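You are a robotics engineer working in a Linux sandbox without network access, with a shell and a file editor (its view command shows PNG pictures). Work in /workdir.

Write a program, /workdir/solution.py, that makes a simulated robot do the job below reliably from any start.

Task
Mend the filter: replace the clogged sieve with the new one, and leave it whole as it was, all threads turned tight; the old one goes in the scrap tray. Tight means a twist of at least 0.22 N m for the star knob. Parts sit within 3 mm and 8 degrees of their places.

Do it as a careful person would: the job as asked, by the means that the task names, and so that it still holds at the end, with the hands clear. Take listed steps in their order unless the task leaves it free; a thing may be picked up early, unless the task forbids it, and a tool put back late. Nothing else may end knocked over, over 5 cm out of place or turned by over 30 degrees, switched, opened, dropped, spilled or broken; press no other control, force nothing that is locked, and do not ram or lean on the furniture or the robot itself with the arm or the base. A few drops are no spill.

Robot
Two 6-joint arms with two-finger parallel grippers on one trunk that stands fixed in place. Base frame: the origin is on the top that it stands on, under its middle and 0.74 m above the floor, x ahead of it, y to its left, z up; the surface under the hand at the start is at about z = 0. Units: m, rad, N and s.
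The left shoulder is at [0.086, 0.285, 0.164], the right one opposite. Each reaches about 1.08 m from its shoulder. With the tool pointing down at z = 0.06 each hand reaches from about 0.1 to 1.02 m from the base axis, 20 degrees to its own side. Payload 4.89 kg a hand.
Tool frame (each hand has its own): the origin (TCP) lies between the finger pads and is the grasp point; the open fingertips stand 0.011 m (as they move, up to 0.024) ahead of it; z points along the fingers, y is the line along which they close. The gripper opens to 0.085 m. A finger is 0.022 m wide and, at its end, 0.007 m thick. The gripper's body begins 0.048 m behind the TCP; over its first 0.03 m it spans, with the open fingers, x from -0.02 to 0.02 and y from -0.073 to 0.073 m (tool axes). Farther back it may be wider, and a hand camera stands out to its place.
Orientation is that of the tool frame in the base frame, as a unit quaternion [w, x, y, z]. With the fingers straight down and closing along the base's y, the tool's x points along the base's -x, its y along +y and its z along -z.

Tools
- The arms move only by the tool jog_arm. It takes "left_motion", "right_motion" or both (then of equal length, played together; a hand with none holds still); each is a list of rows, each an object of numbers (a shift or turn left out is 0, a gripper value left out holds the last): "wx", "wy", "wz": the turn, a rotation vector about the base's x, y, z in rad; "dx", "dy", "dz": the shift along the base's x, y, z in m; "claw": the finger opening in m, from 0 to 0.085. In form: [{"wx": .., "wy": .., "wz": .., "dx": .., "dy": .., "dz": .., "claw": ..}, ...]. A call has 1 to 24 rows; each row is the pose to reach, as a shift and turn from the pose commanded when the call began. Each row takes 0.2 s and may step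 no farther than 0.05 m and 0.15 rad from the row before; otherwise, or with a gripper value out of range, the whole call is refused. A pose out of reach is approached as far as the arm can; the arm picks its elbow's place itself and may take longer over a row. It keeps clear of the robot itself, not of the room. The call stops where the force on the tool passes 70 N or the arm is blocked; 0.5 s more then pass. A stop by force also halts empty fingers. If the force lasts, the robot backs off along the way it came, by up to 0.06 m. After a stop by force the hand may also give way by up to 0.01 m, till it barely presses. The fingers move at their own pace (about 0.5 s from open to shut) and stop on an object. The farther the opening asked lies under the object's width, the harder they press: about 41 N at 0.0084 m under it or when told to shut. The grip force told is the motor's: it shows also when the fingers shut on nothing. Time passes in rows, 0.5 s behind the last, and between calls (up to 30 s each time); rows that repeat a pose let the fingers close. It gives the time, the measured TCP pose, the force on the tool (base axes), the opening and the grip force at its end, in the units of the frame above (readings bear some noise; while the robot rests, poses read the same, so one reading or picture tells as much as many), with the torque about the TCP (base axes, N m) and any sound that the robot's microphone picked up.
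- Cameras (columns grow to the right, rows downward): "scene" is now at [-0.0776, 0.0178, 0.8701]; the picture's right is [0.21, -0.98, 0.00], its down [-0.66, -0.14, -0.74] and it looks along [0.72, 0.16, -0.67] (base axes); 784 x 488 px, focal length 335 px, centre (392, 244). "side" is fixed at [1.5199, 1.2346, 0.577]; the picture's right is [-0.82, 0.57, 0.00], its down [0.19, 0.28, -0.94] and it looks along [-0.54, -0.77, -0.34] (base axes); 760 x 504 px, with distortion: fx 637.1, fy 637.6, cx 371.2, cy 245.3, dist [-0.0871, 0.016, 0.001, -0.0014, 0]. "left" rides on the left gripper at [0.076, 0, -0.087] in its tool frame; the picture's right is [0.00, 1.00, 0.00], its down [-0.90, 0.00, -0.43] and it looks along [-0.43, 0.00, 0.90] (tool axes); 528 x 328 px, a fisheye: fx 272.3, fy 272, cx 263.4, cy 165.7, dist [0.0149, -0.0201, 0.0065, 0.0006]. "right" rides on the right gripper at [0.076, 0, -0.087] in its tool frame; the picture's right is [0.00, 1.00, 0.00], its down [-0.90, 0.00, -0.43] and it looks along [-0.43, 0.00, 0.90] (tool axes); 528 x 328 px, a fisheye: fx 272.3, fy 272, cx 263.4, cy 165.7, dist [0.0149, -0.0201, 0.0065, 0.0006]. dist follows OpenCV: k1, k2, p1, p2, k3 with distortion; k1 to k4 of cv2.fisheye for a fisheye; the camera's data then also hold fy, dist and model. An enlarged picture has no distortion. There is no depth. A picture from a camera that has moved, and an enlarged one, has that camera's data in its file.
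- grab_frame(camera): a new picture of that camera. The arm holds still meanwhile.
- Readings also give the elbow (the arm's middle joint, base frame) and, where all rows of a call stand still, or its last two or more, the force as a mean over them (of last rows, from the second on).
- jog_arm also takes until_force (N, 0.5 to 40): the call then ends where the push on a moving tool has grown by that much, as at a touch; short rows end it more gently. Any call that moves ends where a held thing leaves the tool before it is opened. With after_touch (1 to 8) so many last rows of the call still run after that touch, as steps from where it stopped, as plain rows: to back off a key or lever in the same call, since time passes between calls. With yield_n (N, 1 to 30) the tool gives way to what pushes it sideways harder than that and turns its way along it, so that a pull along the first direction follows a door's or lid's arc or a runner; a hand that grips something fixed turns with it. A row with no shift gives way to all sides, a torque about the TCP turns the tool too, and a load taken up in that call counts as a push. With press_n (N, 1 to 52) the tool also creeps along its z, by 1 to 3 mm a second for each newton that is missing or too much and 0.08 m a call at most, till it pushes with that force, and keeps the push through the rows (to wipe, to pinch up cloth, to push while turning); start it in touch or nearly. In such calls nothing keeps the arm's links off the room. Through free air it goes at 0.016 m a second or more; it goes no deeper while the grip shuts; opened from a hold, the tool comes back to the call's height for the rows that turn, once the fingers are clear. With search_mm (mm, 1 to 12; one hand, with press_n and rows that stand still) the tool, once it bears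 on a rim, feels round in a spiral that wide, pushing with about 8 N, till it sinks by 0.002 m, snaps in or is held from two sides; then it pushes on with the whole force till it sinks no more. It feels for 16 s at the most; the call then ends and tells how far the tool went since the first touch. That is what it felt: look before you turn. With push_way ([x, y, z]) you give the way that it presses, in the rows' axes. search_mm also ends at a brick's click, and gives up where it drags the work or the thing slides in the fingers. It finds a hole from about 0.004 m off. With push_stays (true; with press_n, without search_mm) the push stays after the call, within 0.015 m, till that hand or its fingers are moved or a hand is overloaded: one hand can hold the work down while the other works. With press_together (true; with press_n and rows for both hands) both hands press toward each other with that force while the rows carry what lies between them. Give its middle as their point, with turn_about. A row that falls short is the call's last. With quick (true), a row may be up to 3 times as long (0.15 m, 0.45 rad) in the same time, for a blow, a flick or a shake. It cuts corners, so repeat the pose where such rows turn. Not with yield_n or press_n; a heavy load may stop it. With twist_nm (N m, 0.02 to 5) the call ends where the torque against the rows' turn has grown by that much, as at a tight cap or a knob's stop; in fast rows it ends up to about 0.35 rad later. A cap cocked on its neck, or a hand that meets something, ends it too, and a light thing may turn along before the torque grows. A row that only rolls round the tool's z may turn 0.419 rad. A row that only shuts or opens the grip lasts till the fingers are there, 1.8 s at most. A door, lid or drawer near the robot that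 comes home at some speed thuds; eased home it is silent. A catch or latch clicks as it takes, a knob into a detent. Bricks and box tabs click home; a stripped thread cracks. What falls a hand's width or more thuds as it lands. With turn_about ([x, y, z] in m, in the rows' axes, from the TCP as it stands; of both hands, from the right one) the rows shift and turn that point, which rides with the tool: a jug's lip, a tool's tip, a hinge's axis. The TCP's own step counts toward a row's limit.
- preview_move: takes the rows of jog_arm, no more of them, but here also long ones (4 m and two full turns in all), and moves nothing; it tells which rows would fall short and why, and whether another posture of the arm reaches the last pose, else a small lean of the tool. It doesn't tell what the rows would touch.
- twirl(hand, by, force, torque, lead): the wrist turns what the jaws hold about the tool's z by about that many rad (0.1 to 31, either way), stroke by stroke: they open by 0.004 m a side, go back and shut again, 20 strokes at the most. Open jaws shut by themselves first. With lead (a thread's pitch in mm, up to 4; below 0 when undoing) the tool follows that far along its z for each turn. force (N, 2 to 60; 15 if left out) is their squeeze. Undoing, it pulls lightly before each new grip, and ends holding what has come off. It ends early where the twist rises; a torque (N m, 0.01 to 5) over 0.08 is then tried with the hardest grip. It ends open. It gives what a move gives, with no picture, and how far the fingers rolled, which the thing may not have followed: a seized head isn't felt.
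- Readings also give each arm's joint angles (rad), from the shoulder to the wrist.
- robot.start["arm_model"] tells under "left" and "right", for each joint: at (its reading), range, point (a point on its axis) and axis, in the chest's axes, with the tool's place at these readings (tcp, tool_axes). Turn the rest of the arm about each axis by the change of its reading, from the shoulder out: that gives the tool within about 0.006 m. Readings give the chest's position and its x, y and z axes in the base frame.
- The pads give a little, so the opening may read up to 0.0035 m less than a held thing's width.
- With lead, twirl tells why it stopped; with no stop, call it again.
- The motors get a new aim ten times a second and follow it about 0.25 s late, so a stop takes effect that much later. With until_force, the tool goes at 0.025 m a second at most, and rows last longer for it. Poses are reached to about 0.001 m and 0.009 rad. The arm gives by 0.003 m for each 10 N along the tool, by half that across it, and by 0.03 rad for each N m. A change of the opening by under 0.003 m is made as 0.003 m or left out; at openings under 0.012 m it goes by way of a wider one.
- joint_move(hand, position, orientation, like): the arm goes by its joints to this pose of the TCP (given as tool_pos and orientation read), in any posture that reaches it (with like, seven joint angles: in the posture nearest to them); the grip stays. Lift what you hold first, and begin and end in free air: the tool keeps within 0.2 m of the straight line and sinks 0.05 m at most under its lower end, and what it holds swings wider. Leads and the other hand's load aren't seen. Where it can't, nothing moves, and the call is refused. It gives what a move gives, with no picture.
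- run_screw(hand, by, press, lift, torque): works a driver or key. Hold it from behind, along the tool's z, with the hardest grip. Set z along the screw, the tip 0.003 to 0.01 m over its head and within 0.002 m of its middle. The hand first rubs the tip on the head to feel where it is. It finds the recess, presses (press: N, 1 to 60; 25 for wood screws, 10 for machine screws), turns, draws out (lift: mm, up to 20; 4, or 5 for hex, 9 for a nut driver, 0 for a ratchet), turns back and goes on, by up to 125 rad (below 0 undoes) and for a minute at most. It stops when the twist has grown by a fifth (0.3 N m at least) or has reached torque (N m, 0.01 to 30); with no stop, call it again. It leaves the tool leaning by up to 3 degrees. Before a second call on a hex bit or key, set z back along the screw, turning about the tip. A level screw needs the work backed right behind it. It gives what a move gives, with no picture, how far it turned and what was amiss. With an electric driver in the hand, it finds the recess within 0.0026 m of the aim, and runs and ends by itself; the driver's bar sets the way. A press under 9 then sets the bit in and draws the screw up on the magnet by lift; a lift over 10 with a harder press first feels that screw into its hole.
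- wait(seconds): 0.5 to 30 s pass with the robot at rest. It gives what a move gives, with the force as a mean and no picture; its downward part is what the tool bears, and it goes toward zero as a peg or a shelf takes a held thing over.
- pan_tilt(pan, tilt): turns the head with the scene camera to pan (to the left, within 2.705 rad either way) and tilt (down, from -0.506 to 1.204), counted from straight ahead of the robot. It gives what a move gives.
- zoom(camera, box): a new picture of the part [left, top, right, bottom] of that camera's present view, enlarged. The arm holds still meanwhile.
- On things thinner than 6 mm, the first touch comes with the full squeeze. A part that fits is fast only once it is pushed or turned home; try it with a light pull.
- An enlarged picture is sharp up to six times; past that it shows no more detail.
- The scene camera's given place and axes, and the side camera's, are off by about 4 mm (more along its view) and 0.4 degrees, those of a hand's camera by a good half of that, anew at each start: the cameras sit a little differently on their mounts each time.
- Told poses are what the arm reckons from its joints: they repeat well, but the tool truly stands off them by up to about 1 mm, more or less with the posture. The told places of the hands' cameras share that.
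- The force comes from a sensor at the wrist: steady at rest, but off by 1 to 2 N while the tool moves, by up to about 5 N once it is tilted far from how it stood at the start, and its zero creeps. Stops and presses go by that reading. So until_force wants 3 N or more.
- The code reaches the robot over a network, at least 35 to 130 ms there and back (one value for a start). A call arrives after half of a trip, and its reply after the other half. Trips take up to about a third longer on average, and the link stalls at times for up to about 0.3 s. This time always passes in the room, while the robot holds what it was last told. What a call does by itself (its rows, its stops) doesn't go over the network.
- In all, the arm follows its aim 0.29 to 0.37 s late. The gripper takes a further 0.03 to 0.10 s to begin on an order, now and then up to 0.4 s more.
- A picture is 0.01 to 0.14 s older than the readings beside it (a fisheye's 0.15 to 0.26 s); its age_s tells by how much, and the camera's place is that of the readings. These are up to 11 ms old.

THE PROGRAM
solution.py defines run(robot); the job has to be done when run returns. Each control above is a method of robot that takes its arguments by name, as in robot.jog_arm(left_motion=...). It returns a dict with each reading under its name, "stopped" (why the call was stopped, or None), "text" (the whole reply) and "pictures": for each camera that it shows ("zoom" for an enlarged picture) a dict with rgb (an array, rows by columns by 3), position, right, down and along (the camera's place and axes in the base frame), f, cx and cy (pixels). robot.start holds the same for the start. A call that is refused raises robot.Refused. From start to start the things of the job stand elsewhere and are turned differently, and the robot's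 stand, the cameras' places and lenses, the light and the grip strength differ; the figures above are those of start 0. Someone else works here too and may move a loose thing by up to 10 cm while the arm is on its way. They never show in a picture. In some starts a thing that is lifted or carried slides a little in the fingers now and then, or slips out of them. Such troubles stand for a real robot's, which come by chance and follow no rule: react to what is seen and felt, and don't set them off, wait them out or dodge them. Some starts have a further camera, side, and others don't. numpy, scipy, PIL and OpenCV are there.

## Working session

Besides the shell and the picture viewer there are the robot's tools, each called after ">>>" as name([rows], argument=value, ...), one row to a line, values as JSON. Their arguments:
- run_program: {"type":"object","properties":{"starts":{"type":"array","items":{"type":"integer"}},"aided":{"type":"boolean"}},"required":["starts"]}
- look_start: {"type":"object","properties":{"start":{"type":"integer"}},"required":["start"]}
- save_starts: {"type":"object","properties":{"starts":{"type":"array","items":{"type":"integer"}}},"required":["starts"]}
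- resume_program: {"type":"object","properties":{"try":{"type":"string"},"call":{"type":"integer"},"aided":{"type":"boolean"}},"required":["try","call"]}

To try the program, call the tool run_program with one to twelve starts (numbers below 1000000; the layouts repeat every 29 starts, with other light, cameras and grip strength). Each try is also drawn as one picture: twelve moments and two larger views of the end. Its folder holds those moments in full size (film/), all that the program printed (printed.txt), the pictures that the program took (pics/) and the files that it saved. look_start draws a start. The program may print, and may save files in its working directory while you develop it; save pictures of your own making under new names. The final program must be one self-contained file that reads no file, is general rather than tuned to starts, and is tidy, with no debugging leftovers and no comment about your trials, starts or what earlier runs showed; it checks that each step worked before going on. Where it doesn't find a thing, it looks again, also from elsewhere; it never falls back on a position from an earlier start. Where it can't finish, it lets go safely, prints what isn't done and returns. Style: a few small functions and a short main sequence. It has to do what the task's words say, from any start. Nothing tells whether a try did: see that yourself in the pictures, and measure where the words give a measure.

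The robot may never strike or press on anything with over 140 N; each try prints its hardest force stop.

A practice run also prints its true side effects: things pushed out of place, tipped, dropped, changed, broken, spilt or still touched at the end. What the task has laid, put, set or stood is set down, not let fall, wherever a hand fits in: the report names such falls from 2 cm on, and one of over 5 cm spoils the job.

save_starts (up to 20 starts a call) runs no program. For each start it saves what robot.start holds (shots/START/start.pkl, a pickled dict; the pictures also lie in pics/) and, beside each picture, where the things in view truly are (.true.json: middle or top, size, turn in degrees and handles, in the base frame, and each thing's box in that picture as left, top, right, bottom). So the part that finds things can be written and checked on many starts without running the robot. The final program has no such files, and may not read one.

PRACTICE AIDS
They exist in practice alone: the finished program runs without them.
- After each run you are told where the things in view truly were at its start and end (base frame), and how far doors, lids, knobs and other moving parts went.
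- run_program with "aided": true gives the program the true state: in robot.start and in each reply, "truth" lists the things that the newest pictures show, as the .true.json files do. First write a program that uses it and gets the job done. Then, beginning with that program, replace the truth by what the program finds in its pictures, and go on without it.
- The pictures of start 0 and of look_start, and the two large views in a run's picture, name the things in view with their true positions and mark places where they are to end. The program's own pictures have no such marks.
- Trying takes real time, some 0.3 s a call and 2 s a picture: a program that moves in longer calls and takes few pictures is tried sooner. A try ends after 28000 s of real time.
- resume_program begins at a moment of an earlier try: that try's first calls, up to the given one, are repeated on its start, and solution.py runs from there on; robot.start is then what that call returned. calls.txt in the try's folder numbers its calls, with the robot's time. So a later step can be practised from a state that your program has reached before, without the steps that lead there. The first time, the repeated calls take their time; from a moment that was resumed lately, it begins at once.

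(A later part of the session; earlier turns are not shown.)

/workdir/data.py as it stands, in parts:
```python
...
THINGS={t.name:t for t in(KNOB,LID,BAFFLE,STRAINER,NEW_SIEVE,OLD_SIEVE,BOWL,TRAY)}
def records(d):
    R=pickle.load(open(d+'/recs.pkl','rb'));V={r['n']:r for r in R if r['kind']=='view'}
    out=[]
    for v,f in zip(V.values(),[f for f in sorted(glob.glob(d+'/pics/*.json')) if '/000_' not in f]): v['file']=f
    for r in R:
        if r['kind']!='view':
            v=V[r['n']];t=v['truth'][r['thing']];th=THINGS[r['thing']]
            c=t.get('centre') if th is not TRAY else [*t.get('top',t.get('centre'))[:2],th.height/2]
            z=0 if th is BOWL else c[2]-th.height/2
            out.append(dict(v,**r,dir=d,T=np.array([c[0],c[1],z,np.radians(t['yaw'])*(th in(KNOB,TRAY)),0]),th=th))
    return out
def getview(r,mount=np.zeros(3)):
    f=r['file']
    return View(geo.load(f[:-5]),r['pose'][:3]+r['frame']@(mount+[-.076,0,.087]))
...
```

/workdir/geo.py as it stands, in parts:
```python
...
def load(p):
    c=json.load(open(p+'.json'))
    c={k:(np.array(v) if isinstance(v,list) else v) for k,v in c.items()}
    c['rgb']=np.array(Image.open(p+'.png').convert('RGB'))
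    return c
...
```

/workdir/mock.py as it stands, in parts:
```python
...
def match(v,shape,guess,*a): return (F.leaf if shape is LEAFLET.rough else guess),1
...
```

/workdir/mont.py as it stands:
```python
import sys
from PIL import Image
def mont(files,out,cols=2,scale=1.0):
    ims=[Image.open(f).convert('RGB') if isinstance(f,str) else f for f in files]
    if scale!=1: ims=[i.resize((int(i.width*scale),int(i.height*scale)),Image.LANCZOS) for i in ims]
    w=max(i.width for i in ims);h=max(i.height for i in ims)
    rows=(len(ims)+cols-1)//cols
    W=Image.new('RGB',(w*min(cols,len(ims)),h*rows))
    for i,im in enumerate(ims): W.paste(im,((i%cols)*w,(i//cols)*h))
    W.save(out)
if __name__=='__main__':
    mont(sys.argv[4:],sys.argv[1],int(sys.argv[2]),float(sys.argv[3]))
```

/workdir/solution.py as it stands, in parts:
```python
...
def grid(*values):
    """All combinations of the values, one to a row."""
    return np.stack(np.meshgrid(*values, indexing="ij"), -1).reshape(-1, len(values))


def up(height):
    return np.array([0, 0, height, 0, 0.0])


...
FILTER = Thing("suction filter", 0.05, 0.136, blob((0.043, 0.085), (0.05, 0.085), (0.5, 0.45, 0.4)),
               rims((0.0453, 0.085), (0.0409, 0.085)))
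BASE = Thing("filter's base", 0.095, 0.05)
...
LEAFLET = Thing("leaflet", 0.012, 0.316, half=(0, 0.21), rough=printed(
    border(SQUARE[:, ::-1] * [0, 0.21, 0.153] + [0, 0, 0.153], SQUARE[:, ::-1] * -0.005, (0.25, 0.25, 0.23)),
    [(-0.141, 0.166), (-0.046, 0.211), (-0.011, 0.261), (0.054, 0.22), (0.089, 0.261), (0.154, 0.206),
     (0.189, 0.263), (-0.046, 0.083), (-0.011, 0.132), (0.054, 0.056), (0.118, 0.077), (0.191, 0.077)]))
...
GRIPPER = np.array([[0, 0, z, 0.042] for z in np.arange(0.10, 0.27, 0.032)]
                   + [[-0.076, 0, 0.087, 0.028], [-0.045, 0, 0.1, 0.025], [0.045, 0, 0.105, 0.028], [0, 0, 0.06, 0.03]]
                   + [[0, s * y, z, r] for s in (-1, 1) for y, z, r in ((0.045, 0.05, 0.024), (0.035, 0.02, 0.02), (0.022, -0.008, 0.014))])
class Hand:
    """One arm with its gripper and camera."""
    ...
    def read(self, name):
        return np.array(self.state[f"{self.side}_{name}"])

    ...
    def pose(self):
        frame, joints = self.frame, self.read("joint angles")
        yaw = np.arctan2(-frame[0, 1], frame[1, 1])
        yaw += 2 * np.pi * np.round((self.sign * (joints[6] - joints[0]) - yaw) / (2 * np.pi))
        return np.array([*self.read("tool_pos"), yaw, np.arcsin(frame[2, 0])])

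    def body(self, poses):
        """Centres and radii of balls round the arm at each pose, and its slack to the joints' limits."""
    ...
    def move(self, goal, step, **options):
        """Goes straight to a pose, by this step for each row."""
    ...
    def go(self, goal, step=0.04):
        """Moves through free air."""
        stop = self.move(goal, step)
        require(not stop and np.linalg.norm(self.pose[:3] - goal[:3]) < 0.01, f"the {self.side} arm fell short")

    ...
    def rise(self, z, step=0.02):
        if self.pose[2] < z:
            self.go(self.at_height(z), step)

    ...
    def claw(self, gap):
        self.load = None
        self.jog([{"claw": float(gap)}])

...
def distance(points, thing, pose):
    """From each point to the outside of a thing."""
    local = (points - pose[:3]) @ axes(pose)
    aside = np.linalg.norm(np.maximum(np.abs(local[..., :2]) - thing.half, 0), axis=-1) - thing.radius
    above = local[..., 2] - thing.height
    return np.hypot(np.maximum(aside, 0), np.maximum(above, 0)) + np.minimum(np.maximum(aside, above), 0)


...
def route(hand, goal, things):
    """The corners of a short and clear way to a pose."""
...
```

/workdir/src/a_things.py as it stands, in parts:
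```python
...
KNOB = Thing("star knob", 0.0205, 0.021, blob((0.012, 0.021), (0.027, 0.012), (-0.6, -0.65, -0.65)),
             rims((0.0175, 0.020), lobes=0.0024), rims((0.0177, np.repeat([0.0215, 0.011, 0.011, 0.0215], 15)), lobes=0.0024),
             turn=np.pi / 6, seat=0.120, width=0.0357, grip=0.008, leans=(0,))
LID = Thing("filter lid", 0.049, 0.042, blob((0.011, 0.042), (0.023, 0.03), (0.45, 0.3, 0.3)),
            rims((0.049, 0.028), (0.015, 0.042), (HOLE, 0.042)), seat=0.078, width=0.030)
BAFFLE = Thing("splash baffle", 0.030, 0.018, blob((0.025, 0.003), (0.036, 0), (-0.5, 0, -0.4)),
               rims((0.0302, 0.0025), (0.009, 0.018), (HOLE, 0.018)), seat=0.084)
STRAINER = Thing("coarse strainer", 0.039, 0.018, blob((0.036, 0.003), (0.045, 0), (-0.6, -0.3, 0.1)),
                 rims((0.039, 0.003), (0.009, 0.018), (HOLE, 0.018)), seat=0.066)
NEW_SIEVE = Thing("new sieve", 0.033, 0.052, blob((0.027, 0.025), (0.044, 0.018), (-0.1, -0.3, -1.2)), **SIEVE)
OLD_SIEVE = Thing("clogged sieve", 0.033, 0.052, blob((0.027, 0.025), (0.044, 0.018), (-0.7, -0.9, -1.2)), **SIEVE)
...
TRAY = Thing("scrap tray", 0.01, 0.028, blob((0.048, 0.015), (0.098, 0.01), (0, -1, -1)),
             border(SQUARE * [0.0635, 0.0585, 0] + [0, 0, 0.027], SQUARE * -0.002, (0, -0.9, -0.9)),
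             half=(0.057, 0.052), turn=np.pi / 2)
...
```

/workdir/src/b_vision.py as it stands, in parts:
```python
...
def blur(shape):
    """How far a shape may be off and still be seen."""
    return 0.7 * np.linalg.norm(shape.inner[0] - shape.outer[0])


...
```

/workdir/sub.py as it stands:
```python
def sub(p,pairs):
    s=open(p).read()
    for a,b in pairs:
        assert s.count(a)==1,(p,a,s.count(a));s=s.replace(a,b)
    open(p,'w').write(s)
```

View /workdir/view/a.png

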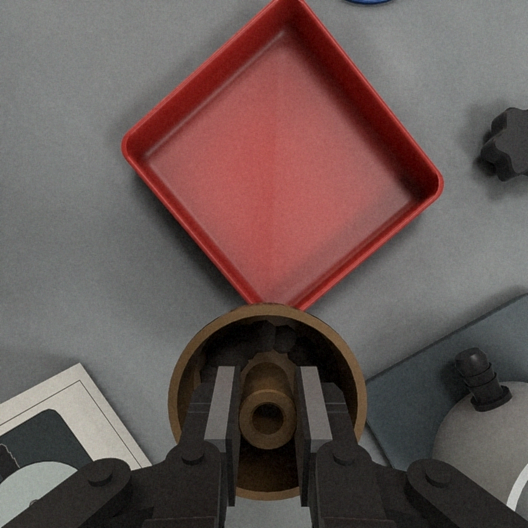

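```bash
cd /workdir && cat > e2.py <<'E'

np.set_printoptions(precision=3,suppress=True,linewidth=200)
def run(robot):
    h=Hand(robot,'left');r=Hand(robot,'right')
    def leafnow():
        t={t['name']:t for t in robot.grab_frame(camera='scene')['truth']}.get('leaflet')
        if not t: t={t['name']:t for t in robot.grab_frame(camera='right')['truth']}.get('leaflet')
        a=np.radians(t['yaw']-90)
        return np.array([t['centre'][0]+0.0965*np.cos(a),t['centre'][1]+0.0965*np.sin(a),0,a,.524])
    r.claw(0);r.rise(.48,.04);r.go(np.array([0.45, -0.45, 0.45, 0, 0]));h.claw(.033);h.rise(.48,.04)
    names=['upper']*10+['elbow']*5+['fore']*12+['knuck']*5+['link']*4+['grip%d'%i for i in range(len(GRIPPER))]
    leaf=leafnow();print(leaf)
    def things(): return {LEAFLET:leaf,FILTER:np.array([.86,.21,0,0,0]),BASE:np.array([.86,.21,0,0,0])}
    def dist(p):
        c,rad,sl=h.body(np.atleast_2d(p));return (distance(c,LEAFLET,leaf)-rad),c,sl
    tests=[]
    # downward pushes with an outstretched arm
    for y in (-.05,.05,.33,.42):
        P=grid(np.arange(.8,1.05,.005),[y],[.03],[0],[0,.2,.4]);d,c,sl=dist(P);ok=sl>.012
        i=np.argmin(np.where(ok,d.min(1),9))
        if d[i].min()<.02: tests.append((P[i]+up(.06),[0,0,-1],0))
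    y0=leaf[1]
    tests+=[([leaf[0]+.09,y0,0.03,np.pi/2,0],[-1,0,0],1),([leaf[0]+.1,y0,0.03,0,0],[-1,0,0],1),([leaf[0]+.08,y0,0.03,np.pi/2,0],[-1,0,0],1),([leaf[0]+.08,y0,0.03,2.6,.35],[-1,0,0],1),([leaf[0]+.05,y0,0.12,np.pi/2,0],[-1,0,0],1),([leaf[0]+.03,y0,0.16,0,0],[-1,0,0],1),([leaf[0]+.16,y0,0.03,0,0.35],[-1,0,0],1)]
    for p,d,push in tests:
        p=np.array(p,float);d=np.array([*d,0,0],float)
        try:
            for c in route(h,p+up(.15),things()): h.go(c)
            h.go(p,.02)
        except Setback as e: print('fail',p,e);continue
        hit=''
        for i in range(60):
            dd,c,sl=dist(h.pose);dd=dd[0]
            if h.pose[2]<.022 and d[2] or sl[0]<0: break
            if push and dd.min()<.016:
                new=leafnow()
                if np.abs(new-leaf).max()>.0012: hit='moved '+str(new-leaf);break
            stop=h.move(h.pose+d*((.004 if push else .003) if dd.min()<.025 else .01),.01)
            hit=[k for k in h.state if 'leant' in k] or stop
            if hit: break
        dd,c,sl=dist(h.pose);dd=dd[0]
        print(h.pose,hit,'|',[(names[i],int(i),round(dd[i]*1000)) for i in np.argsort(dd)[:4]],c[0,dd.argmin()],'elbow',h.read('elbow'))
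        h.move(h.pose-d*.03,.01);h.rise(.25);leaf=leafnow()
E
cat src/{a_things,b_vision,c_hand,d_bench}.py e2.py > solution.py
```

```text
(no output)
```

>>> run_program(starts=[14,6], aided=true)

```text
start 14: the program crashed; ended at 9 s after 7 calls; force stops 0; side effects: none; picture: runs/017_start14/film.png
truly, at the start (base frame, m): new sieve middle [0.839, 0.074, 0.026], turned 112.0 degrees; coarse strainer middle [0.86, 0.21, 0.075], turned 90.0 degrees; splash baffle middle [0.86, 0.21, 0.093], turned 90.0 degrees; filter lid middle [0.86, 0.21, 0.099], turned 90.0 degrees; star knob middle [0.86, 0.21, 0.131], turned 90.0 degrees; scrap tray top [0.872, 0.49, 0.004], turned 115.0 degrees; mask box middle [0.48, -0.29, 0.04], turned 94.0 degrees; leaflet middle [0.516, 0.118, 0.133], turned 92.0 degrees
truly, at the end (base frame, m): new sieve middle [0.839, 0.074, 0.026], turned 112.0 degrees; coarse strainer middle [0.86, 0.21, 0.075], turned 90.0 degrees; splash baffle middle [0.86, 0.21, 0.093], turned 90.0 degrees; filter lid middle [0.86, 0.21, 0.099], turned 90.0 degrees; star knob middle [0.86, 0.21, 0.131], turned 90.0 degrees; scrap tray top [0.872, 0.49, 0.004], turned 115.0 degrees; mask box middle [0.48, -0.29, 0.04], turned 94.0 degrees; pumice tub middle [0.286, -0.56, 0.05], turned -70.0 degrees
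Traceback (most recent call last):
  File "solution.py", line 400, in run
    leaf=leafnow();print(leaf)
  File "solution.py", line 396, in leafnow
    a=np.radians(t['yaw']-90)
                 ~^^^^^^^
TypeError: 'NoneType' object is not subscriptable

start 6: the program crashed; ended at 9 s after 7 calls; force stops 0; side effects: none; picture: runs/017_start6/film.png
truly, at the start (base frame, m): new sieve middle [0.766, 0.055, 0.026], turned -74.0 degrees; coarse strainer middle [0.86, 0.21, 0.075], turned 90.0 degrees; splash baffle middle [0.86, 0.21, 0.093], turned 90.0 degrees; filter lid middle [0.86, 0.21, 0.099], turned 90.0 degrees; star knob middle [0.86, 0.21, 0.131], turned 90.0 degrees; scrap tray top [0.823, 0.418, 0.004], turned 100.0 degrees; leaflet middle [0.583, 0.169, 0.133], turned 94.0 degrees; mask box middle [0.48, -0.29, 0.04], turned 94.0 degrees
truly, at the end (base frame, m): new sieve middle [0.766, 0.055, 0.026], turned -74.0 degrees; coarse strainer middle [0.86, 0.21, 0.075], turned 90.0 degrees; splash baffle middle [0.86, 0.21, 0.093], turned 90.0 degrees; filter lid middle [0.86, 0.21, 0.099], turned 90.0 degrees; star knob middle [0.86, 0.21, 0.131], turned 90.0 degrees; scrap tray top [0.823, 0.418, 0.004], turned 100.0 degrees; mask box middle [0.48, -0.29, 0.04], turned 94.0 degrees; pumice tub middle [0.286, -0.56, 0.05], turned -70.0 degrees
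Traceback (most recent call last):
  File "solution.py", line 400, in run
    leaf=leafnow();print(leaf)
  File "solution.py", line 396, in leafnow
    a=np.radians(t['yaw']-90)
                 ~^^^^^^^
TypeError: 'NoneType' object is not subscriptable
```

```bash
cd /workdir && python3 - <<'E'
from sub import sub
sub('e2.py',[("""        t={t['name']:t for t in robot.grab_frame(camera='scene')['truth']}.get('leaflet')
        if not t: t={t['name']:t for t in robot.grab_frame(camera='right')['truth']}.get('leaflet')
""","""        for cam in ('right','scene','left'):
            t={t['name']:t for t in robot.grab_frame(camera=cam)['truth']}.get('leaflet')
            if t: break
        else: t=LAST[0];print('unseen')
        LAST[0]=t
"""),("    def leafnow","    LAST=[{t['name']:t for t in robot.start['truth']}['leaflet']]\n    def leafnow"),
("r.go(np.array([0.45, -0.45, 0.45, 0, 0]))","r.go(np.array([0.75, -0.4, 0.35, 1.9, .5]))")])
E
cat src/{a_things,b_vision,c_hand,d_bench}.py e2.py > solution.py
```

```text
(no output)
```

>>> run_program(starts=[14,6], aided=true)

```text
start 14: the program ran to its end; ended at 188 s after 199 calls; force stops 0; side effects: none; picture: runs/018_start14/film.png
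truly, at the start (base frame, m): new sieve middle [0.839, 0.074, 0.026], turned 112.0 degrees; coarse strainer middle [0.86, 0.21, 0.075], turned 90.0 degrees; splash baffle middle [0.86, 0.21, 0.093], turned 90.0 degrees; filter lid middle [0.86, 0.21, 0.099], turned 90.0 degrees; star knob middle [0.86, 0.21, 0.131], turned 90.0 degrees; scrap tray top [0.872, 0.49, 0.004], turned 115.0 degrees; mask box middle [0.48, -0.29, 0.04], turned 94.0 degrees; leaflet middle [0.516, 0.118, 0.133], turned 92.0 degrees
truly, at the end (base frame, m): new sieve middle [0.839, 0.074, 0.026], turned 112.0 degrees; coarse strainer middle [0.86, 0.21, 0.075], turned 90.0 degrees; splash baffle middle [0.86, 0.21, 0.093], turned 90.0 degrees; filter lid middle [0.86, 0.21, 0.099], turned 90.0 degrees; star knob middle [0.86, 0.21, 0.131], turned 90.0 degrees; scrap tray top [0.872, 0.49, 0.004], turned 115.0 degrees; suction filter middle [0.86, 0.21, 0.067], turned 90.0 degrees; leaflet middle [0.504, 0.151, 0.133], turned 89.0 degrees; floss pack middle [0.79, -0.51, 0.01], turned 78.0 degrees; mouthguard case middle [0.88, -0.425, 0.013], turned 165.0 degrees; toothpaste carton middle [0.93, -0.525, 0.014], turned 176.0 degrees; mask box middle [0.48, -0.29, 0.04], turned 94.0 degrees; teal box inner wall middle [0.865, -0.626, 0.002], turned to -0.0 degrees (shut 90.0, open 0.0); teal box wall top middle [0.865, -0.655, 0.002], turned to -0.0 degrees (shut 90.0, open 0.0)
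truly, parts that move: teal box inner wall turns from 90 (shut) to 0 (open) degrees: -0 at the start, -0 to -0 on the way, -0 at the end; teal box wall top turns from 90 (shut) to 0 (open) degrees: -0 at the start, -0 to -0 on the way, -0 at the end
unseen
[0.612 0.121 0.    0.035 0.524]
fail [ 0.89 -0.05  0.09  0.    0.2 ] the left arm fell short
fail [0.985 0.05  0.09  0.    0.4  ] the left arm fell short
fail [1.015 0.33  0.09  0.    0.2  ] the left arm fell short
fail [0.97 0.42 0.09 0.   0.  ] the left arm fell short
[0.671 0.121 0.03  1.574 0.001] moved [ 0.011  0.031  0.    -0.017  0.   ] | [('grip14', 50, 13), ('grip13', 49, 16), ('grip15', 51, 16), ('fore', 23, 46)] [0.636 0.121 0.05 ] elbow [0.302 0.349 0.506]
[ 0.647  0.121  0.03   0.    -0.004] moved [-0.002  0.     0.     0.     0.   ] | [('grip6', 42, -27), ('grip12', 48, 4), ('grip15', 51, 5), ('grip7', 43, 9)] [0.571 0.121 0.117] elbow [0.288 0.351 0.516]
[ 0.641  0.121  0.031  1.574 -0.001] moved [-0.004  0.     0.     0.     0.   ] | [('grip14', 50, -20), ('grip13', 49, -18), ('grip15', 51, -17), ('knuck', 31, 16)] [0.607 0.121 0.051] elbow [0.284 0.351 0.519]
[0.637 0.121 0.03  2.603 0.346] moved [-0.004 -0.001  0.    -0.017  0.   ] | [('grip15', 51, -10), ('grip14', 50, -2), ('grip12', 48, 10), ('grip13', 49, 11)] [0.624 0.104 0.023] elbow [0.328 0.33  0.481]
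[0.581 0.121 0.12  1.568 0.001] moved [-0.005  0.     0.     0.     0.   ] | [('grip14', 50, -20), ('grip13', 49, -18), ('grip15', 51, -17), ('grip9', 45, 20)] [0.546 0.121 0.14 ] elbow [0.2   0.37  0.562]
[ 0.553  0.121  0.161 -0.002 -0.004] moved [-0.004 -0.003  0.    -0.017  0.   ] | [('grip6', 42, -30), ('grip12', 48, 2), ('grip15', 51, 2), ('grip7', 43, 7)] [0.477 0.121 0.248] elbow [0.162 0.38  0.575]
[ 0.72   0.121  0.029 -0.     0.356] moved [-0.004  0.     0.     0.     0.   ] | [('knuck', 31, 6), ('link', 32, 6), ('fore', 22, 9), ('fore', 23, 10)] [0.545 0.146 0.222] elbow [0.311 0.343 0.498]

start 6: the program ran to its end; ended at 97 s after 83 calls; force stops 1, the hardest at 79 N; side effects: wj filter lid is still touched; picture: runs/018_start6/film.png
truly, at the start (base frame, m): new sieve middle [0.766, 0.055, 0.026], turned -74.0 degrees; coarse strainer middle [0.86, 0.21, 0.075], turned 90.0 degrees; splash baffle middle [0.86, 0.21, 0.093], turned 90.0 degrees; filter lid middle [0.86, 0.21, 0.099], turned 90.0 degrees; star knob middle [0.86, 0.21, 0.131], turned 90.0 degrees; scrap tray top [0.823, 0.418, 0.004], turned 100.0 degrees; leaflet middle [0.583, 0.169, 0.133], turned 94.0 degrees; mask box middle [0.48, -0.29, 0.04], turned 94.0 degrees
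truly, at the end (base frame, m): new sieve middle [0.766, 0.055, 0.026], turned -74.0 degrees; coarse strainer middle [0.865, 0.21, 0.075], turned 92.0 degrees; splash baffle middle [0.865, 0.21, 0.093], turned 92.0 degrees; filter lid middle [0.865, 0.21, 0.099], turned 92.0 degrees; star knob middle [0.865, 0.21, 0.131], turned 99.0 degrees; scrap tray top [0.823, 0.418, 0.004], turned 100.0 degrees; suction filter middle [0.865, 0.21, 0.067], turned 92.0 degrees; leaflet middle [0.578, 0.169, 0.133], turned 93.0 degrees; scrap tray middle [0.823, 0.418, 0.014], turned 100.0 degrees; floss pack middle [0.79, -0.51, 0.01], turned 78.0 degrees; mouthguard case middle [0.88, -0.425, 0.013], turned 165.0 degrees; toothpaste carton middle [0.93, -0.525, 0.014], turned 176.0 degrees; mask box middle [0.48, -0.29, 0.04], turned 94.0 degrees; teal box inner wall middle [0.865, -0.626, 0.002], turned to -0.0 degrees (shut 90.0, open 0.0); teal box wall top middle [0.865, -0.655, 0.002], turned to -0.0 degrees (shut 90.0, open 0.0)
truly, parts that move: teal box inner wall turns from 90 (shut) to 0 (open) degrees: -0 at the start, -0 to -0 on the way, -0 at the end; teal box wall top turns from 90 (shut) to 0 (open) degrees: -0 at the start, -0 to -0 on the way, -0 at the end
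unseen
[0.679 0.176 0.    0.07  0.524]
fail [ 0.93 -0.05  0.09  0.    0.4 ] the left arm fell short
fail [0.985 0.05  0.09  0.    0.4  ] the left arm fell short
fail [1.015 0.33  0.09  0.    0.2  ] the left arm fell short
fail [1.02 0.42 0.09 0.   0.2 ] the left arm fell short
fail [0.769 0.176 0.03  1.571 0.   ] the left arm fell short
fail [0.779 0.176 0.03  0.    0.   ] the left arm fell short
[ 0.702  0.176  0.03   1.568 -0.   ] moved [-0.002 -0.002  0.    -0.017  0.   ] | [('grip14', 50, -17), ('grip13', 49, -15), ('grip15', 51, -14), ('knuck', 31, 18)] [0.667 0.176 0.05 ] elbow [0.312 0.37  0.503]
fail [0.759 0.176 0.03  2.6   0.35 ] the left arm fell short
fail [0.729 0.176 0.12  1.571 0.   ] the left arm fell short
[ 0.623  0.175  0.16   0.002 -0.006] moved [-0.003  0.     0.     0.     0.   ] | [('grip6', 42, -29), ('grip12', 48, 2), ('grip15', 51, 4), ('grip7', 43, 8)] [0.547 0.175 0.248] elbow [0.199 0.386 0.564]
fail [0.839 0.176 0.03  0.    0.35 ] the left arm fell short
```

```bash
cd /workdir && ls runs/018_start14/pics | head -8; python3 - <<'E'
from PIL import Image
import glob
f=sorted(glob.glob('runs/018_start14/pics/*right.png'))
a=Image.open(f[2]);b=Image.open('runs/015_start101/film/10_526s.png');print(a.size,b.size)
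W=Image.new('RGB',(1056+500,656));W.paste(a.resize((1056,656),Image.LANCZOS),(0,0));W.paste(b.crop((200,80,520,488)).resize((500,637),Image.LANCZOS),(1056,0));W.save('view/a.png')
E
```

```text
000_left.json
000_left.png
000_right.json
000_right.png
000_scene.json
000_scene.png
000_side.json
000_side.png
(528, 328) (640, 400)
```

View /workdir/view/a.png

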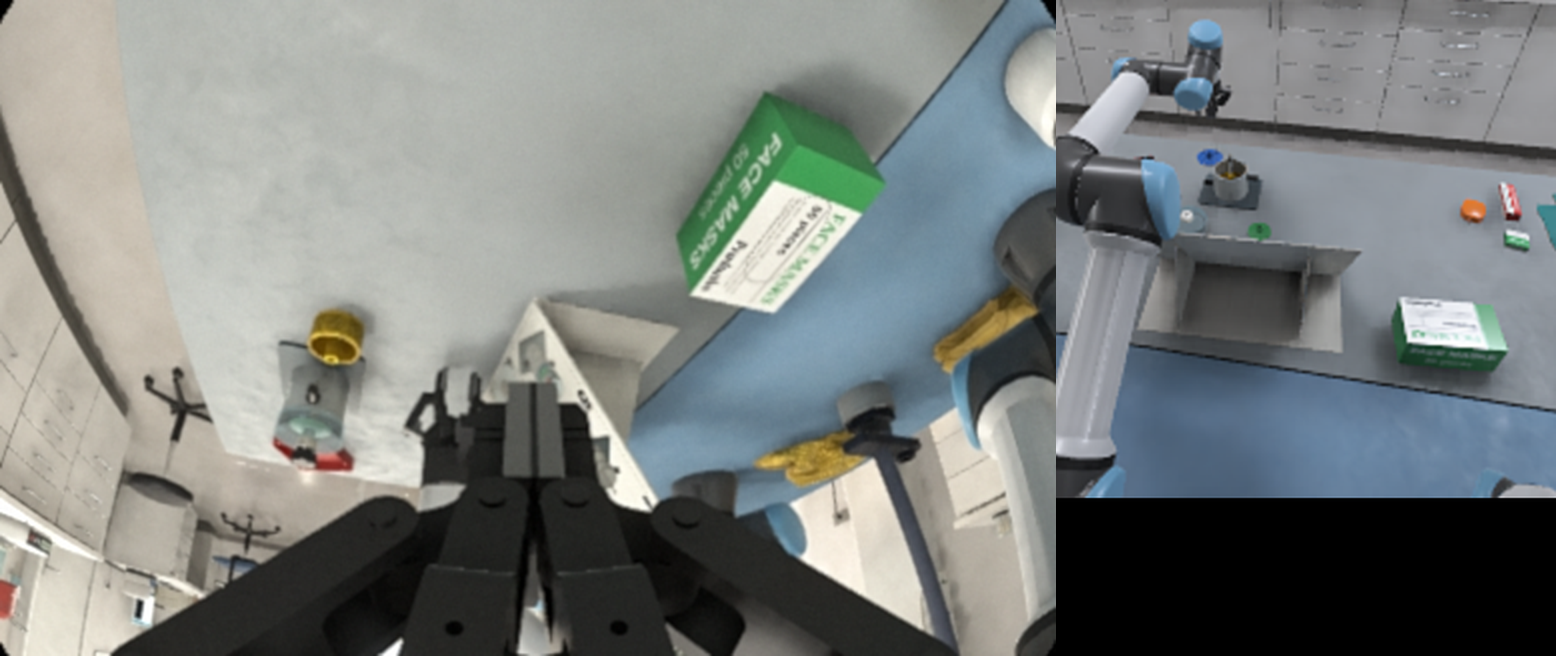

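```bash
cd /workdir && python3 - <<'E'
s=open('e2.py').read()
a=s.index("    for y in (-.05");b=s.index("    for p,d,push in tests")
s=s[:a]+"""    for y in (-.12,-.06,.36):
        P=grid(np.arange(.76,1.05,.005),[y],[.03],[0],[0,.2,.4,.6]);d,c,sl=dist(P);ok=(h.body(P+up(.06))[2]>.01)&(d[:,27:].min(1)>.03)&(dist(P+up(.06))[0].min(1)>.022)
        for part in (slice(0,15),slice(15,27)):
            m=np.where(ok,d[:,part].min(1),9);i=m.argmin()
            if m[i]<.018: tests.append((P[i]+up(.06),[0,0,-1],0))
"""+s[b:]
s=s.replace("for c in route(h,p+up(.15),things()): h.go(c)","for c in route(h,p+up(.17)-[.08,0,0,0,0],things()): h.go(c)").replace("h.move(h.pose-d*.03,.01);h.rise(.25)","h.move(p,.01);h.move(p+up(.17)-[.08,0,0,0,0],.02)")
open('e2.py','w').write(s)
E
cat src/{a_things,b_vision,c_hand,d_bench}.py e2.py > solution.py
```

```text
(no output)
```

>>> run_program(starts=[14,20,6], aided=true)

```text
start 14: the program ran to its end; ended at 123 s after 98 calls; force stops 0; side effects: none; picture: runs/019_start14/film.png
truly, at the start (base frame, m): new sieve middle [0.839, 0.074, 0.026], turned 112.0 degrees; coarse strainer middle [0.86, 0.21, 0.075], turned 90.0 degrees; splash baffle middle [0.86, 0.21, 0.093], turned 90.0 degrees; filter lid middle [0.86, 0.21, 0.099], turned 90.0 degrees; star knob middle [0.86, 0.21, 0.131], turned 90.0 degrees; scrap tray top [0.872, 0.49, 0.004], turned 115.0 degrees; mask box middle [0.48, -0.29, 0.04], turned 94.0 degrees; leaflet middle [0.516, 0.118, 0.133], turned 92.0 degrees
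truly, at the end (base frame, m): new sieve middle [0.839, 0.074, 0.026], turned 112.0 degrees; coarse strainer middle [0.86, 0.21, 0.075], turned 90.0 degrees; splash baffle middle [0.86, 0.21, 0.093], turned 90.0 degrees; filter lid middle [0.86, 0.21, 0.099], turned 90.0 degrees; star knob middle [0.86, 0.21, 0.131], turned 90.0 degrees; clogged sieve middle [0.86, 0.21, 0.04], turned 90.0 degrees; scrap tray top [0.872, 0.49, 0.004], turned 115.0 degrees; scrap tray middle [0.872, 0.49, 0.014], turned 115.0 degrees; suction filter middle [0.86, 0.21, 0.067], turned 90.0 degrees; floss pack middle [0.79, -0.51, 0.01], turned 78.0 degrees; mouthguard case middle [0.88, -0.425, 0.013], turned 165.0 degrees; toothpaste carton middle [0.93, -0.525, 0.014], turned 176.0 degrees; mask box middle [0.48, -0.29, 0.04], turned 94.0 degrees; teal box inner wall middle [0.865, -0.626, 0.002], turned to -0.0 degrees (shut 90.0, open 0.0); teal box wall top middle [0.865, -0.655, 0.002], turned to -0.0 degrees (shut 90.0, open 0.0)
truly, parts that move: teal box inner wall turns from 90 (shut) to 0 (open) degrees: -0 at the start, -0 to -0 on the way, -0 at the end; teal box wall top turns from 90 (shut) to 0 (open) degrees: -0 at the start, -0 to -0 on the way, -0 at the end
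unseen
[0.612 0.121 0.    0.035 0.524]
[ 0.826 -0.12   0.029 -0.002  0.399] ['the left forearm leant on something, up to 7 N'] | [('fore', 18, -6), ('fore', 17, 1), ('fore', 19, 9), ('fore', 16, 23)] [0.482 0.176 0.308] elbow [0.391 0.222 0.342]
[ 0.805 -0.06   0.027  0.002 -0.006] ['the left forearm leant on something, up to 8 N'] | [('fore', 17, 5), ('fore', 16, 8), ('elbow', 14, 9), ('elbow', 13, 17)] [0.48  0.231 0.32 ] elbow [0.413 0.255 0.333]
[ 0.87  -0.06   0.028  0.001  0.603] ['the left forearm leant on something, up to 11 N'] | [('fore', 18, -5), ('fore', 17, 0), ('fore', 19, 10), ('fore', 16, 23)] [0.487 0.208 0.303] elbow [0.399 0.246 0.352]
[ 1.035  0.361  0.074 -0.001  0.601] ['the left upper arm leant on something, up to 6 N'] | [('upper', 8, 16), ('elbow', 10, 18), ('elbow', 11, 19), ('upper', 9, 21)] [0.408 0.313 0.334] elbow [0.439 0.447 0.355]
unseen

start 20: the program ran to its end; ended at 86 s after 74 calls; force stops 0; side effects: none; picture: runs/019_start20/film.png
truly, at the start (base frame, m): new sieve middle [0.919, 0.007, 0.026], turned -54.0 degrees; coarse strainer middle [0.86, 0.21, 0.075], turned 90.0 degrees; splash baffle middle [0.86, 0.21, 0.093], turned 90.0 degrees; filter lid middle [0.86, 0.21, 0.099], turned 90.0 degrees; star knob middle [0.86, 0.21, 0.131], turned 90.0 degrees; scrap tray top [0.938, 0.45, 0.004], turned 100.0 degrees; leaflet middle [0.654, 0.242, 0.133], turned 97.0 degrees; mask box middle [0.48, -0.29, 0.04], turned 94.0 degrees
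truly, at the end (base frame, m): new sieve middle [0.919, 0.007, 0.026], turned -54.0 degrees; coarse strainer middle [0.86, 0.21, 0.075], turned 90.0 degrees; splash baffle middle [0.86, 0.21, 0.093], turned 90.0 degrees; filter lid middle [0.86, 0.21, 0.099], turned 90.0 degrees; star knob middle [0.86, 0.21, 0.131], turned 90.0 degrees; scrap tray top [0.927, 0.425, 0.004], turned 98.0 degrees; scrap tray middle [0.927, 0.425, 0.014], turned 98.0 degrees; suction filter middle [0.86, 0.21, 0.067], turned 90.0 degrees; leaflet middle [0.659, 0.222, 0.133], turned 98.0 degrees; floss pack middle [0.79, -0.51, 0.01], turned 78.0 degrees; mouthguard case middle [0.88, -0.425, 0.013], turned 165.0 degrees; toothpaste carton middle [0.93, -0.525, 0.014], turned 176.0 degrees; mask box middle [0.48, -0.29, 0.04], turned 94.0 degrees; teal box inner wall middle [0.865, -0.625, 0.002], turned to -0.0 degrees (shut 90.0, open 0.0); teal box wall top middle [0.865, -0.655, 0.002], turned to -0.0 degrees (shut 90.0, open 0.0)
truly, parts that move: teal box inner wall turns from 90 (shut) to 0 (open) degrees: -0 at the start, -0 to -0 on the way, -0 at the end; teal box wall top turns from 90 (shut) to 0 (open) degrees: -0 at the start, -0 to -0 on the way, -0 at the end
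unseen
[0.75  0.254 0.    0.122 0.524]
[ 0.8   -0.059  0.032  0.     0.   ] ['the left forearm leant on something, up to 4 N'] | [('fore', 21, -13), ('fore', 22, -12), ('fore', 20, 7), ('fore', 23, 10)] [0.602 0.172 0.305] elbow [0.409 0.256 0.343]
[ 0.911  0.352  0.013 -0.004  0.436] None | [('fore', 22, -21), ('fore', 21, -18), ('fore', 23, -10), ('fore', 24, 3)] [0.593 0.463 0.276] elbow [0.395 0.443 0.424]

start 6: the program ran to its end; ended at 118 s after 97 calls; force stops 0; side effects: none; picture: runs/019_start6/film.png
truly, at the start (base frame, m): new sieve middle [0.766, 0.055, 0.026], turned -74.0 degrees; coarse strainer middle [0.86, 0.21, 0.075], turned 90.0 degrees; splash baffle middle [0.86, 0.21, 0.093], turned 90.0 degrees; filter lid middle [0.86, 0.21, 0.099], turned 90.0 degrees; star knob middle [0.86, 0.21, 0.131], turned 90.0 degrees; scrap tray top [0.823, 0.418, 0.004], turned 100.0 degrees; leaflet middle [0.583, 0.169, 0.133], turned 94.0 degrees; mask box middle [0.48, -0.29, 0.04], turned 94.0 degrees
truly, at the end (base frame, m): new sieve middle [0.766, 0.055, 0.026], turned -74.0 degrees; coarse strainer middle [0.86, 0.21, 0.075], turned 90.0 degrees; splash baffle middle [0.86, 0.21, 0.093], turned 90.0 degrees; filter lid middle [0.86, 0.21, 0.099], turned 90.0 degrees; star knob middle [0.86, 0.21, 0.131], turned 90.0 degrees; clogged sieve middle [0.86, 0.21, 0.04], turned 90.0 degrees; scrap tray top [0.823, 0.418, 0.004], turned 100.0 degrees; scrap tray middle [0.823, 0.418, 0.014], turned 100.0 degrees; suction filter middle [0.86, 0.21, 0.067], turned 90.0 degrees; floss pack middle [0.79, -0.51, 0.01], turned 78.0 degrees; mouthguard case middle [0.88, -0.425, 0.013], turned 165.0 degrees; toothpaste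 carton middle [0.93, -0.525, 0.014], turned 176.0 degrees; mask box middle [0.48, -0.29, 0.04], turned 94.0 degrees; teal box inner wall middle [0.865, -0.626, 0.002], turned to -0.0 degrees (shut 90.0, open 0.0); teal box wall top middle [0.865, -0.655, 0.002], turned to -0.0 degrees (shut 90.0, open 0.0)
truly, parts that move: teal box inner wall turns from 90 (shut) to 0 (open) degrees: -0 at the start, -0 to -0 on the way, -0 at the end; teal box wall top turns from 90 (shut) to 0 (open) degrees: -0 at the start, -0 to -0 on the way, -0 at the end
unseen
[0.679 0.176 0.    0.07  0.524]
[ 0.786 -0.12   0.025 -0.     0.206] ['the left forearm leant on something, up to 9 N'] | [('fore', 20, -15), ('fore', 21, -5), ('fore', 19, 2), ('fore', 22, 14)] [0.537 0.144 0.304] elbow [0.387 0.226 0.354]
[ 0.836 -0.061  0.021  0.002  0.204] None | [('fore', 19, -14), ('fore', 20, -2), ('fore', 18, 3), ('fore', 21, 20)] [0.534 0.199 0.305] elbow [0.408 0.252 0.342]
[1.05  0.36  0.029 0.001 0.607] ['the left upper arm leant on something, up to 7 N'] | [('elbow', 10, 1), ('elbow', 11, 2), ('elbow', 12, 3), ('upper', 9, 4)] [0.468 0.308 0.316] elbow [0.456 0.448 0.315]
unseen
```

```bash
cd /workdir && nproc && cat > t16.py <<'E'
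exec(open('data.py').read())
from multiprocessing import Pool
def job(d):
    out=[];R=records(d);rng=np.random.default_rng(1)
    for r in R:
        if r['kind']!='measure' or r['side']!='left': continue
        v=getview(r,r['mount']-[-.076,0,.087])
        # seated top part
        if r['th'] is FILTER or r['thing']=='filter lid' and r['T'][2]>.05:
            on=[THINGS[n] for n in r['seen'] if n in THINGS and THINGS[n].seat and n!=r['load'] and np.linalg.norm(np.array(r['truth'][n]['centre'][:2])-r['T'][:2])<.006 and r['truth'][n]['centre'][2]<.14]
            if on and r['found'] is not None:
                top=max(on,key=lambda t:t.seat+t.height)
                p,s=match([v],top.fine,r['found']*[1,1,0,0,0]+up(top.seat+.004),.002,.009)
                out.append(('seat',top.name,bool(r['load']),(p[2]-top.seat)*1000,s))
        if rng.random()<.25:
            for th in (KNOB,LID,BAFFLE,STRAINER,NEW_SIEVE,OLD_SIEVE,FILTER,TRAY):
                g=r['guess']*[1,1,0,0,0]+[*rng.normal(0,.04,2),0,0,0]
                for reach in (.025,.12):
                    p,c=match([v],th.rough,g,reach);p,_=match([v],th.fine,p,blur(th.rough)+.002,0,th.turn);p,e=match([v],th.fine,p,.003,.007,min(th.turn,.02))
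                    t=r['truth'].get(th.name) or r['truth']['star knob']
                    T=np.array(t.get('top',t.get('centre'))[:2]) if th is not FILTER else np.array([.859,.21 if abs(p[1]-.21)<.025 else .26])
                    out.append(('true' if np.linalg.norm(p[:2]-T)<.006 else 'false',th.name,r['load']==th.name,c,e,r['file'],*p[:3].round(3)))
    return out
ds=[d for d in sorted(glob.glob('runs/01[45]_start*')) if glob.glob(d+'/recs.pkl')]
def safe(d):
    try: return job(d)
    except Exception as e: print(d,repr(e));return []
O=sum(Pool(8).map(safe,ds),[]);pickle.dump(O,open('t16.pkl','wb'))
import collections
S=collections.defaultdict(list)
for o in O: S[o[:3]].append(o[3:5])
for k,v in sorted(S.items()):
    v=np.array(v)
    if k[0]=='false': print(k,len(v),'top edges',v[np.argsort(-v[:,1])[:4]].round(2).tolist())
    else: print(k,len(v),v.min(0),v.max(0))
E
OMP_NUM_THREADS=1 OPENBLAS_NUM_THREADS=1 timeout 560 python3 t16.py
```

```text
2
('false', 'clogged sieve', False) 238 top edges [[0.7, 0.83], [0.7, 0.83], [0.73, 0.83], [0.55, 0.83]]
('false', 'coarse strainer', False) 205 top edges [[0.28, 0.64], [0.28, 0.64], [0.28, 0.63], [0.28, 0.63]]
('false', 'coarse strainer', True) 6 top edges [[0.25, 0.55], [0.47, 0.43], [0.22, 0.42], [0.45, 0.4]]
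('false', 'filter lid', False) 247 top edges [[0.51, 0.58], [0.47, 0.58], [0.5, 0.57], [0.5, 0.53]]
('false', 'new sieve', False) 240 top edges [[0.43, 0.85], [0.37, 0.83], [0.43, 0.82], [0.44, 0.82]]
('false', 'scrap tray', False) 221 top edges [[0.66, 0.55], [0.69, 0.5], [0.6, 0.46], [0.41, 0.42]]
('false', 'splash baffle', False) 196 top edges [[0.35, 0.66], [0.31, 0.64], [0.33, 0.64], [0.33, 0.64]]
('false', 'splash baffle', True) 24 top edges [[0.28, 0.47], [0.28, 0.47], [0.29, 0.46], [0.29, 0.46]]
('false', 'star knob', False) 232 top edges [[0.81, 0.64], [0.79, 0.62], [0.55, 0.59], [0.85, 0.58]]
('false', 'suction filter', False) 234 top edges [[0.39, 0.52], [0.32, 0.51], [0.33, 0.51], [0.31, 0.51]]
('seat', 'clogged sieve', False) 16 [0.32 0.69] [2.6  0.75]
('seat', 'coarse strainer', False) 16 [-4.05  0.59] [16.25  0.64]
('seat', 'coarse strainer', True) 14 [-4.75  0.56] [16.25  0.63]
('seat', 'filter lid', False) 16 [-1.08  0.66] [1.73 0.71]
('seat', 'filter lid', True) 13 [-0.9   0.66] [1.9  0.71]
('seat', 'new sieve', True) 14 [0.85 0.68] [3.65 0.75]
('seat', 'splash baffle', False) 16 [0.15 0.61] [4.   0.66]
('seat', 'splash baffle', True) 14 [-0.55  0.58] [4.   0.67]
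('true', 'clogged sieve', False) 16 [0.62 0.79] [0.82 0.85]
('true', 'coarse strainer', False) 43 [0.25 0.08] [0.99 0.75]
('true', 'filter lid', False) 7 [0.68 0.31] [0.97 0.68]
('true', 'new sieve', False) 14 [0.2  0.46] [0.87 0.83]
('true', 'scrap tray', False) 33 [0.65 0.52] [0.78 0.97]
('true', 'splash baffle', False) 34 [0.44 0.14] [0.94 0.69]
('true', 'star knob', False) 22 [0.55 0.28] [0.99 0.77]
('true', 'suction filter', False) 20 [0.32 0.26] [0.92 0.87]
```

```bash
cd /workdir && cat > t17.py <<'E'
exec(open('data.py').read())
O=pickle.load(open('t16.pkl','rb'))
F=[o for o in O if o[0]=='false' and o[3]>.4 and o[4]>.53 and o[1] not in('clogged sieve','new sieve')]
for o in F: print(o[1],'%.2f %.2f'%o[3:5],o[5].split('/')[1],o[5][-13:],*o[6:])
print('true but weak')
for o in O:
    if o[0]=='true' and o[3]>.4 and .5<o[4]<.64: print(o[1],'%.2f %.2f'%o[3:5],*o[6:],end=' | ')
E
python3 t17.py
```

```text
splash baffle 0.44 0.60 014_start58 155_zoom.json 0.927 0.466 0.004
splash baffle 0.55 0.60 014_start59 177_zoom.json 0.947 0.413 0.003
splash baffle 0.47 0.62 014_start62 191_zoom.json 0.927 0.402 0.004
star knob 0.56 0.54 014_start68 223_zoom.json 0.876 0.236 -0.001
filter lid 0.51 0.58 014_start68 223_zoom.json 0.857 0.209 0.008
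scrap tray 0.66 0.55 014_start68 411_zoom.json 0.959 0.423 -0.004
splash baffle 0.54 0.59 014_start76 154_zoom.json 0.909 0.43 0.009
star knob 0.81 0.57 014_start78 029_zoom.json 0.696 0.191 -0.006
star knob 0.61 0.55 014_start78 169_zoom.json 0.602 -0.017 -0.001
star knob 0.79 0.62 014_start78 319_zoom.json 0.691 0.194 0.0
splash baffle 0.50 0.59 014_start80 157_zoom.json 0.854 0.487 0.005
splash baffle 0.46 0.57 014_start83 181_zoom.json 0.875 0.497 0.004
splash baffle 0.49 0.55 015_start106 173_zoom.json 0.904 0.511 0.005
filter lid 0.50 0.57 015_start106 229_zoom.json 0.86 0.213 0.009
star knob 0.85 0.58 015_start107 029_zoom.json 0.693 0.192 0.001
star knob 0.81 0.64 015_start107 339_zoom.json 0.686 0.194 -0.007
star knob 0.72 0.53 015_start109 157_zoom.json 0.847 0.475 0.003
splash baffle 0.50 0.58 015_start109 157_zoom.json 0.856 0.486 0.005
splash baffle 0.54 0.59 015_start112 176_zoom.json 0.874 0.497 0.004
filter lid 0.47 0.58 015_start112 236_zoom.json 0.859 0.214 0.008
star knob 0.70 0.55 015_start88 175_zoom.json 0.946 0.402 0.009
splash baffle 0.45 0.61 015_start88 175_zoom.json 0.947 0.415 0.005
filter lid 0.50 0.53 015_start88 233_zoom.json 0.858 0.211 0.001
star knob 0.55 0.59 015_start97 173_zoom.json 0.938 0.448 0.006
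true but weak
star knob 0.98 0.60 0.716 0.271 -0.001 | scrap tray 0.69 0.57 0.947 0.419 -0.004 | filter lid 0.96 0.58 0.778 0.473 0.003 | filter lid 0.97 0.62 0.777 0.473 0.002 | star knob 0.97 0.62 0.811 0.378 0.001 | scrap tray 0.71 0.56 0.927 0.402 0.001 | scrap tray 0.78 0.54 0.927 0.404 -0.001 | star knob 0.83 0.55 0.861 0.51 0.002 | splash baffle 0.61 0.59 0.776 0.366 0.001 | star knob 0.91 0.62 0.716 0.268 0.001 | scrap tray 0.66 0.52 0.909 0.431 0.0 | star knob 0.96 0.62 0.799 0.354 -0.001 | star knob 0.97 0.63 0.799 0.354 -0.001 | star knob 0.99 0.60 0.788 0.355 0.0 | splash baffle 0.81 0.64 0.908 0.571 -0.002 | filter lid 0.80 0.60 0.801 0.511 0.001 | new sieve 0.63 0.62 0.859 0.21 0.009 | new sieve 0.63 0.62 0.859 0.21 0.009 | star knob 0.99 0.61 0.823 0.51 0.001 | 
```

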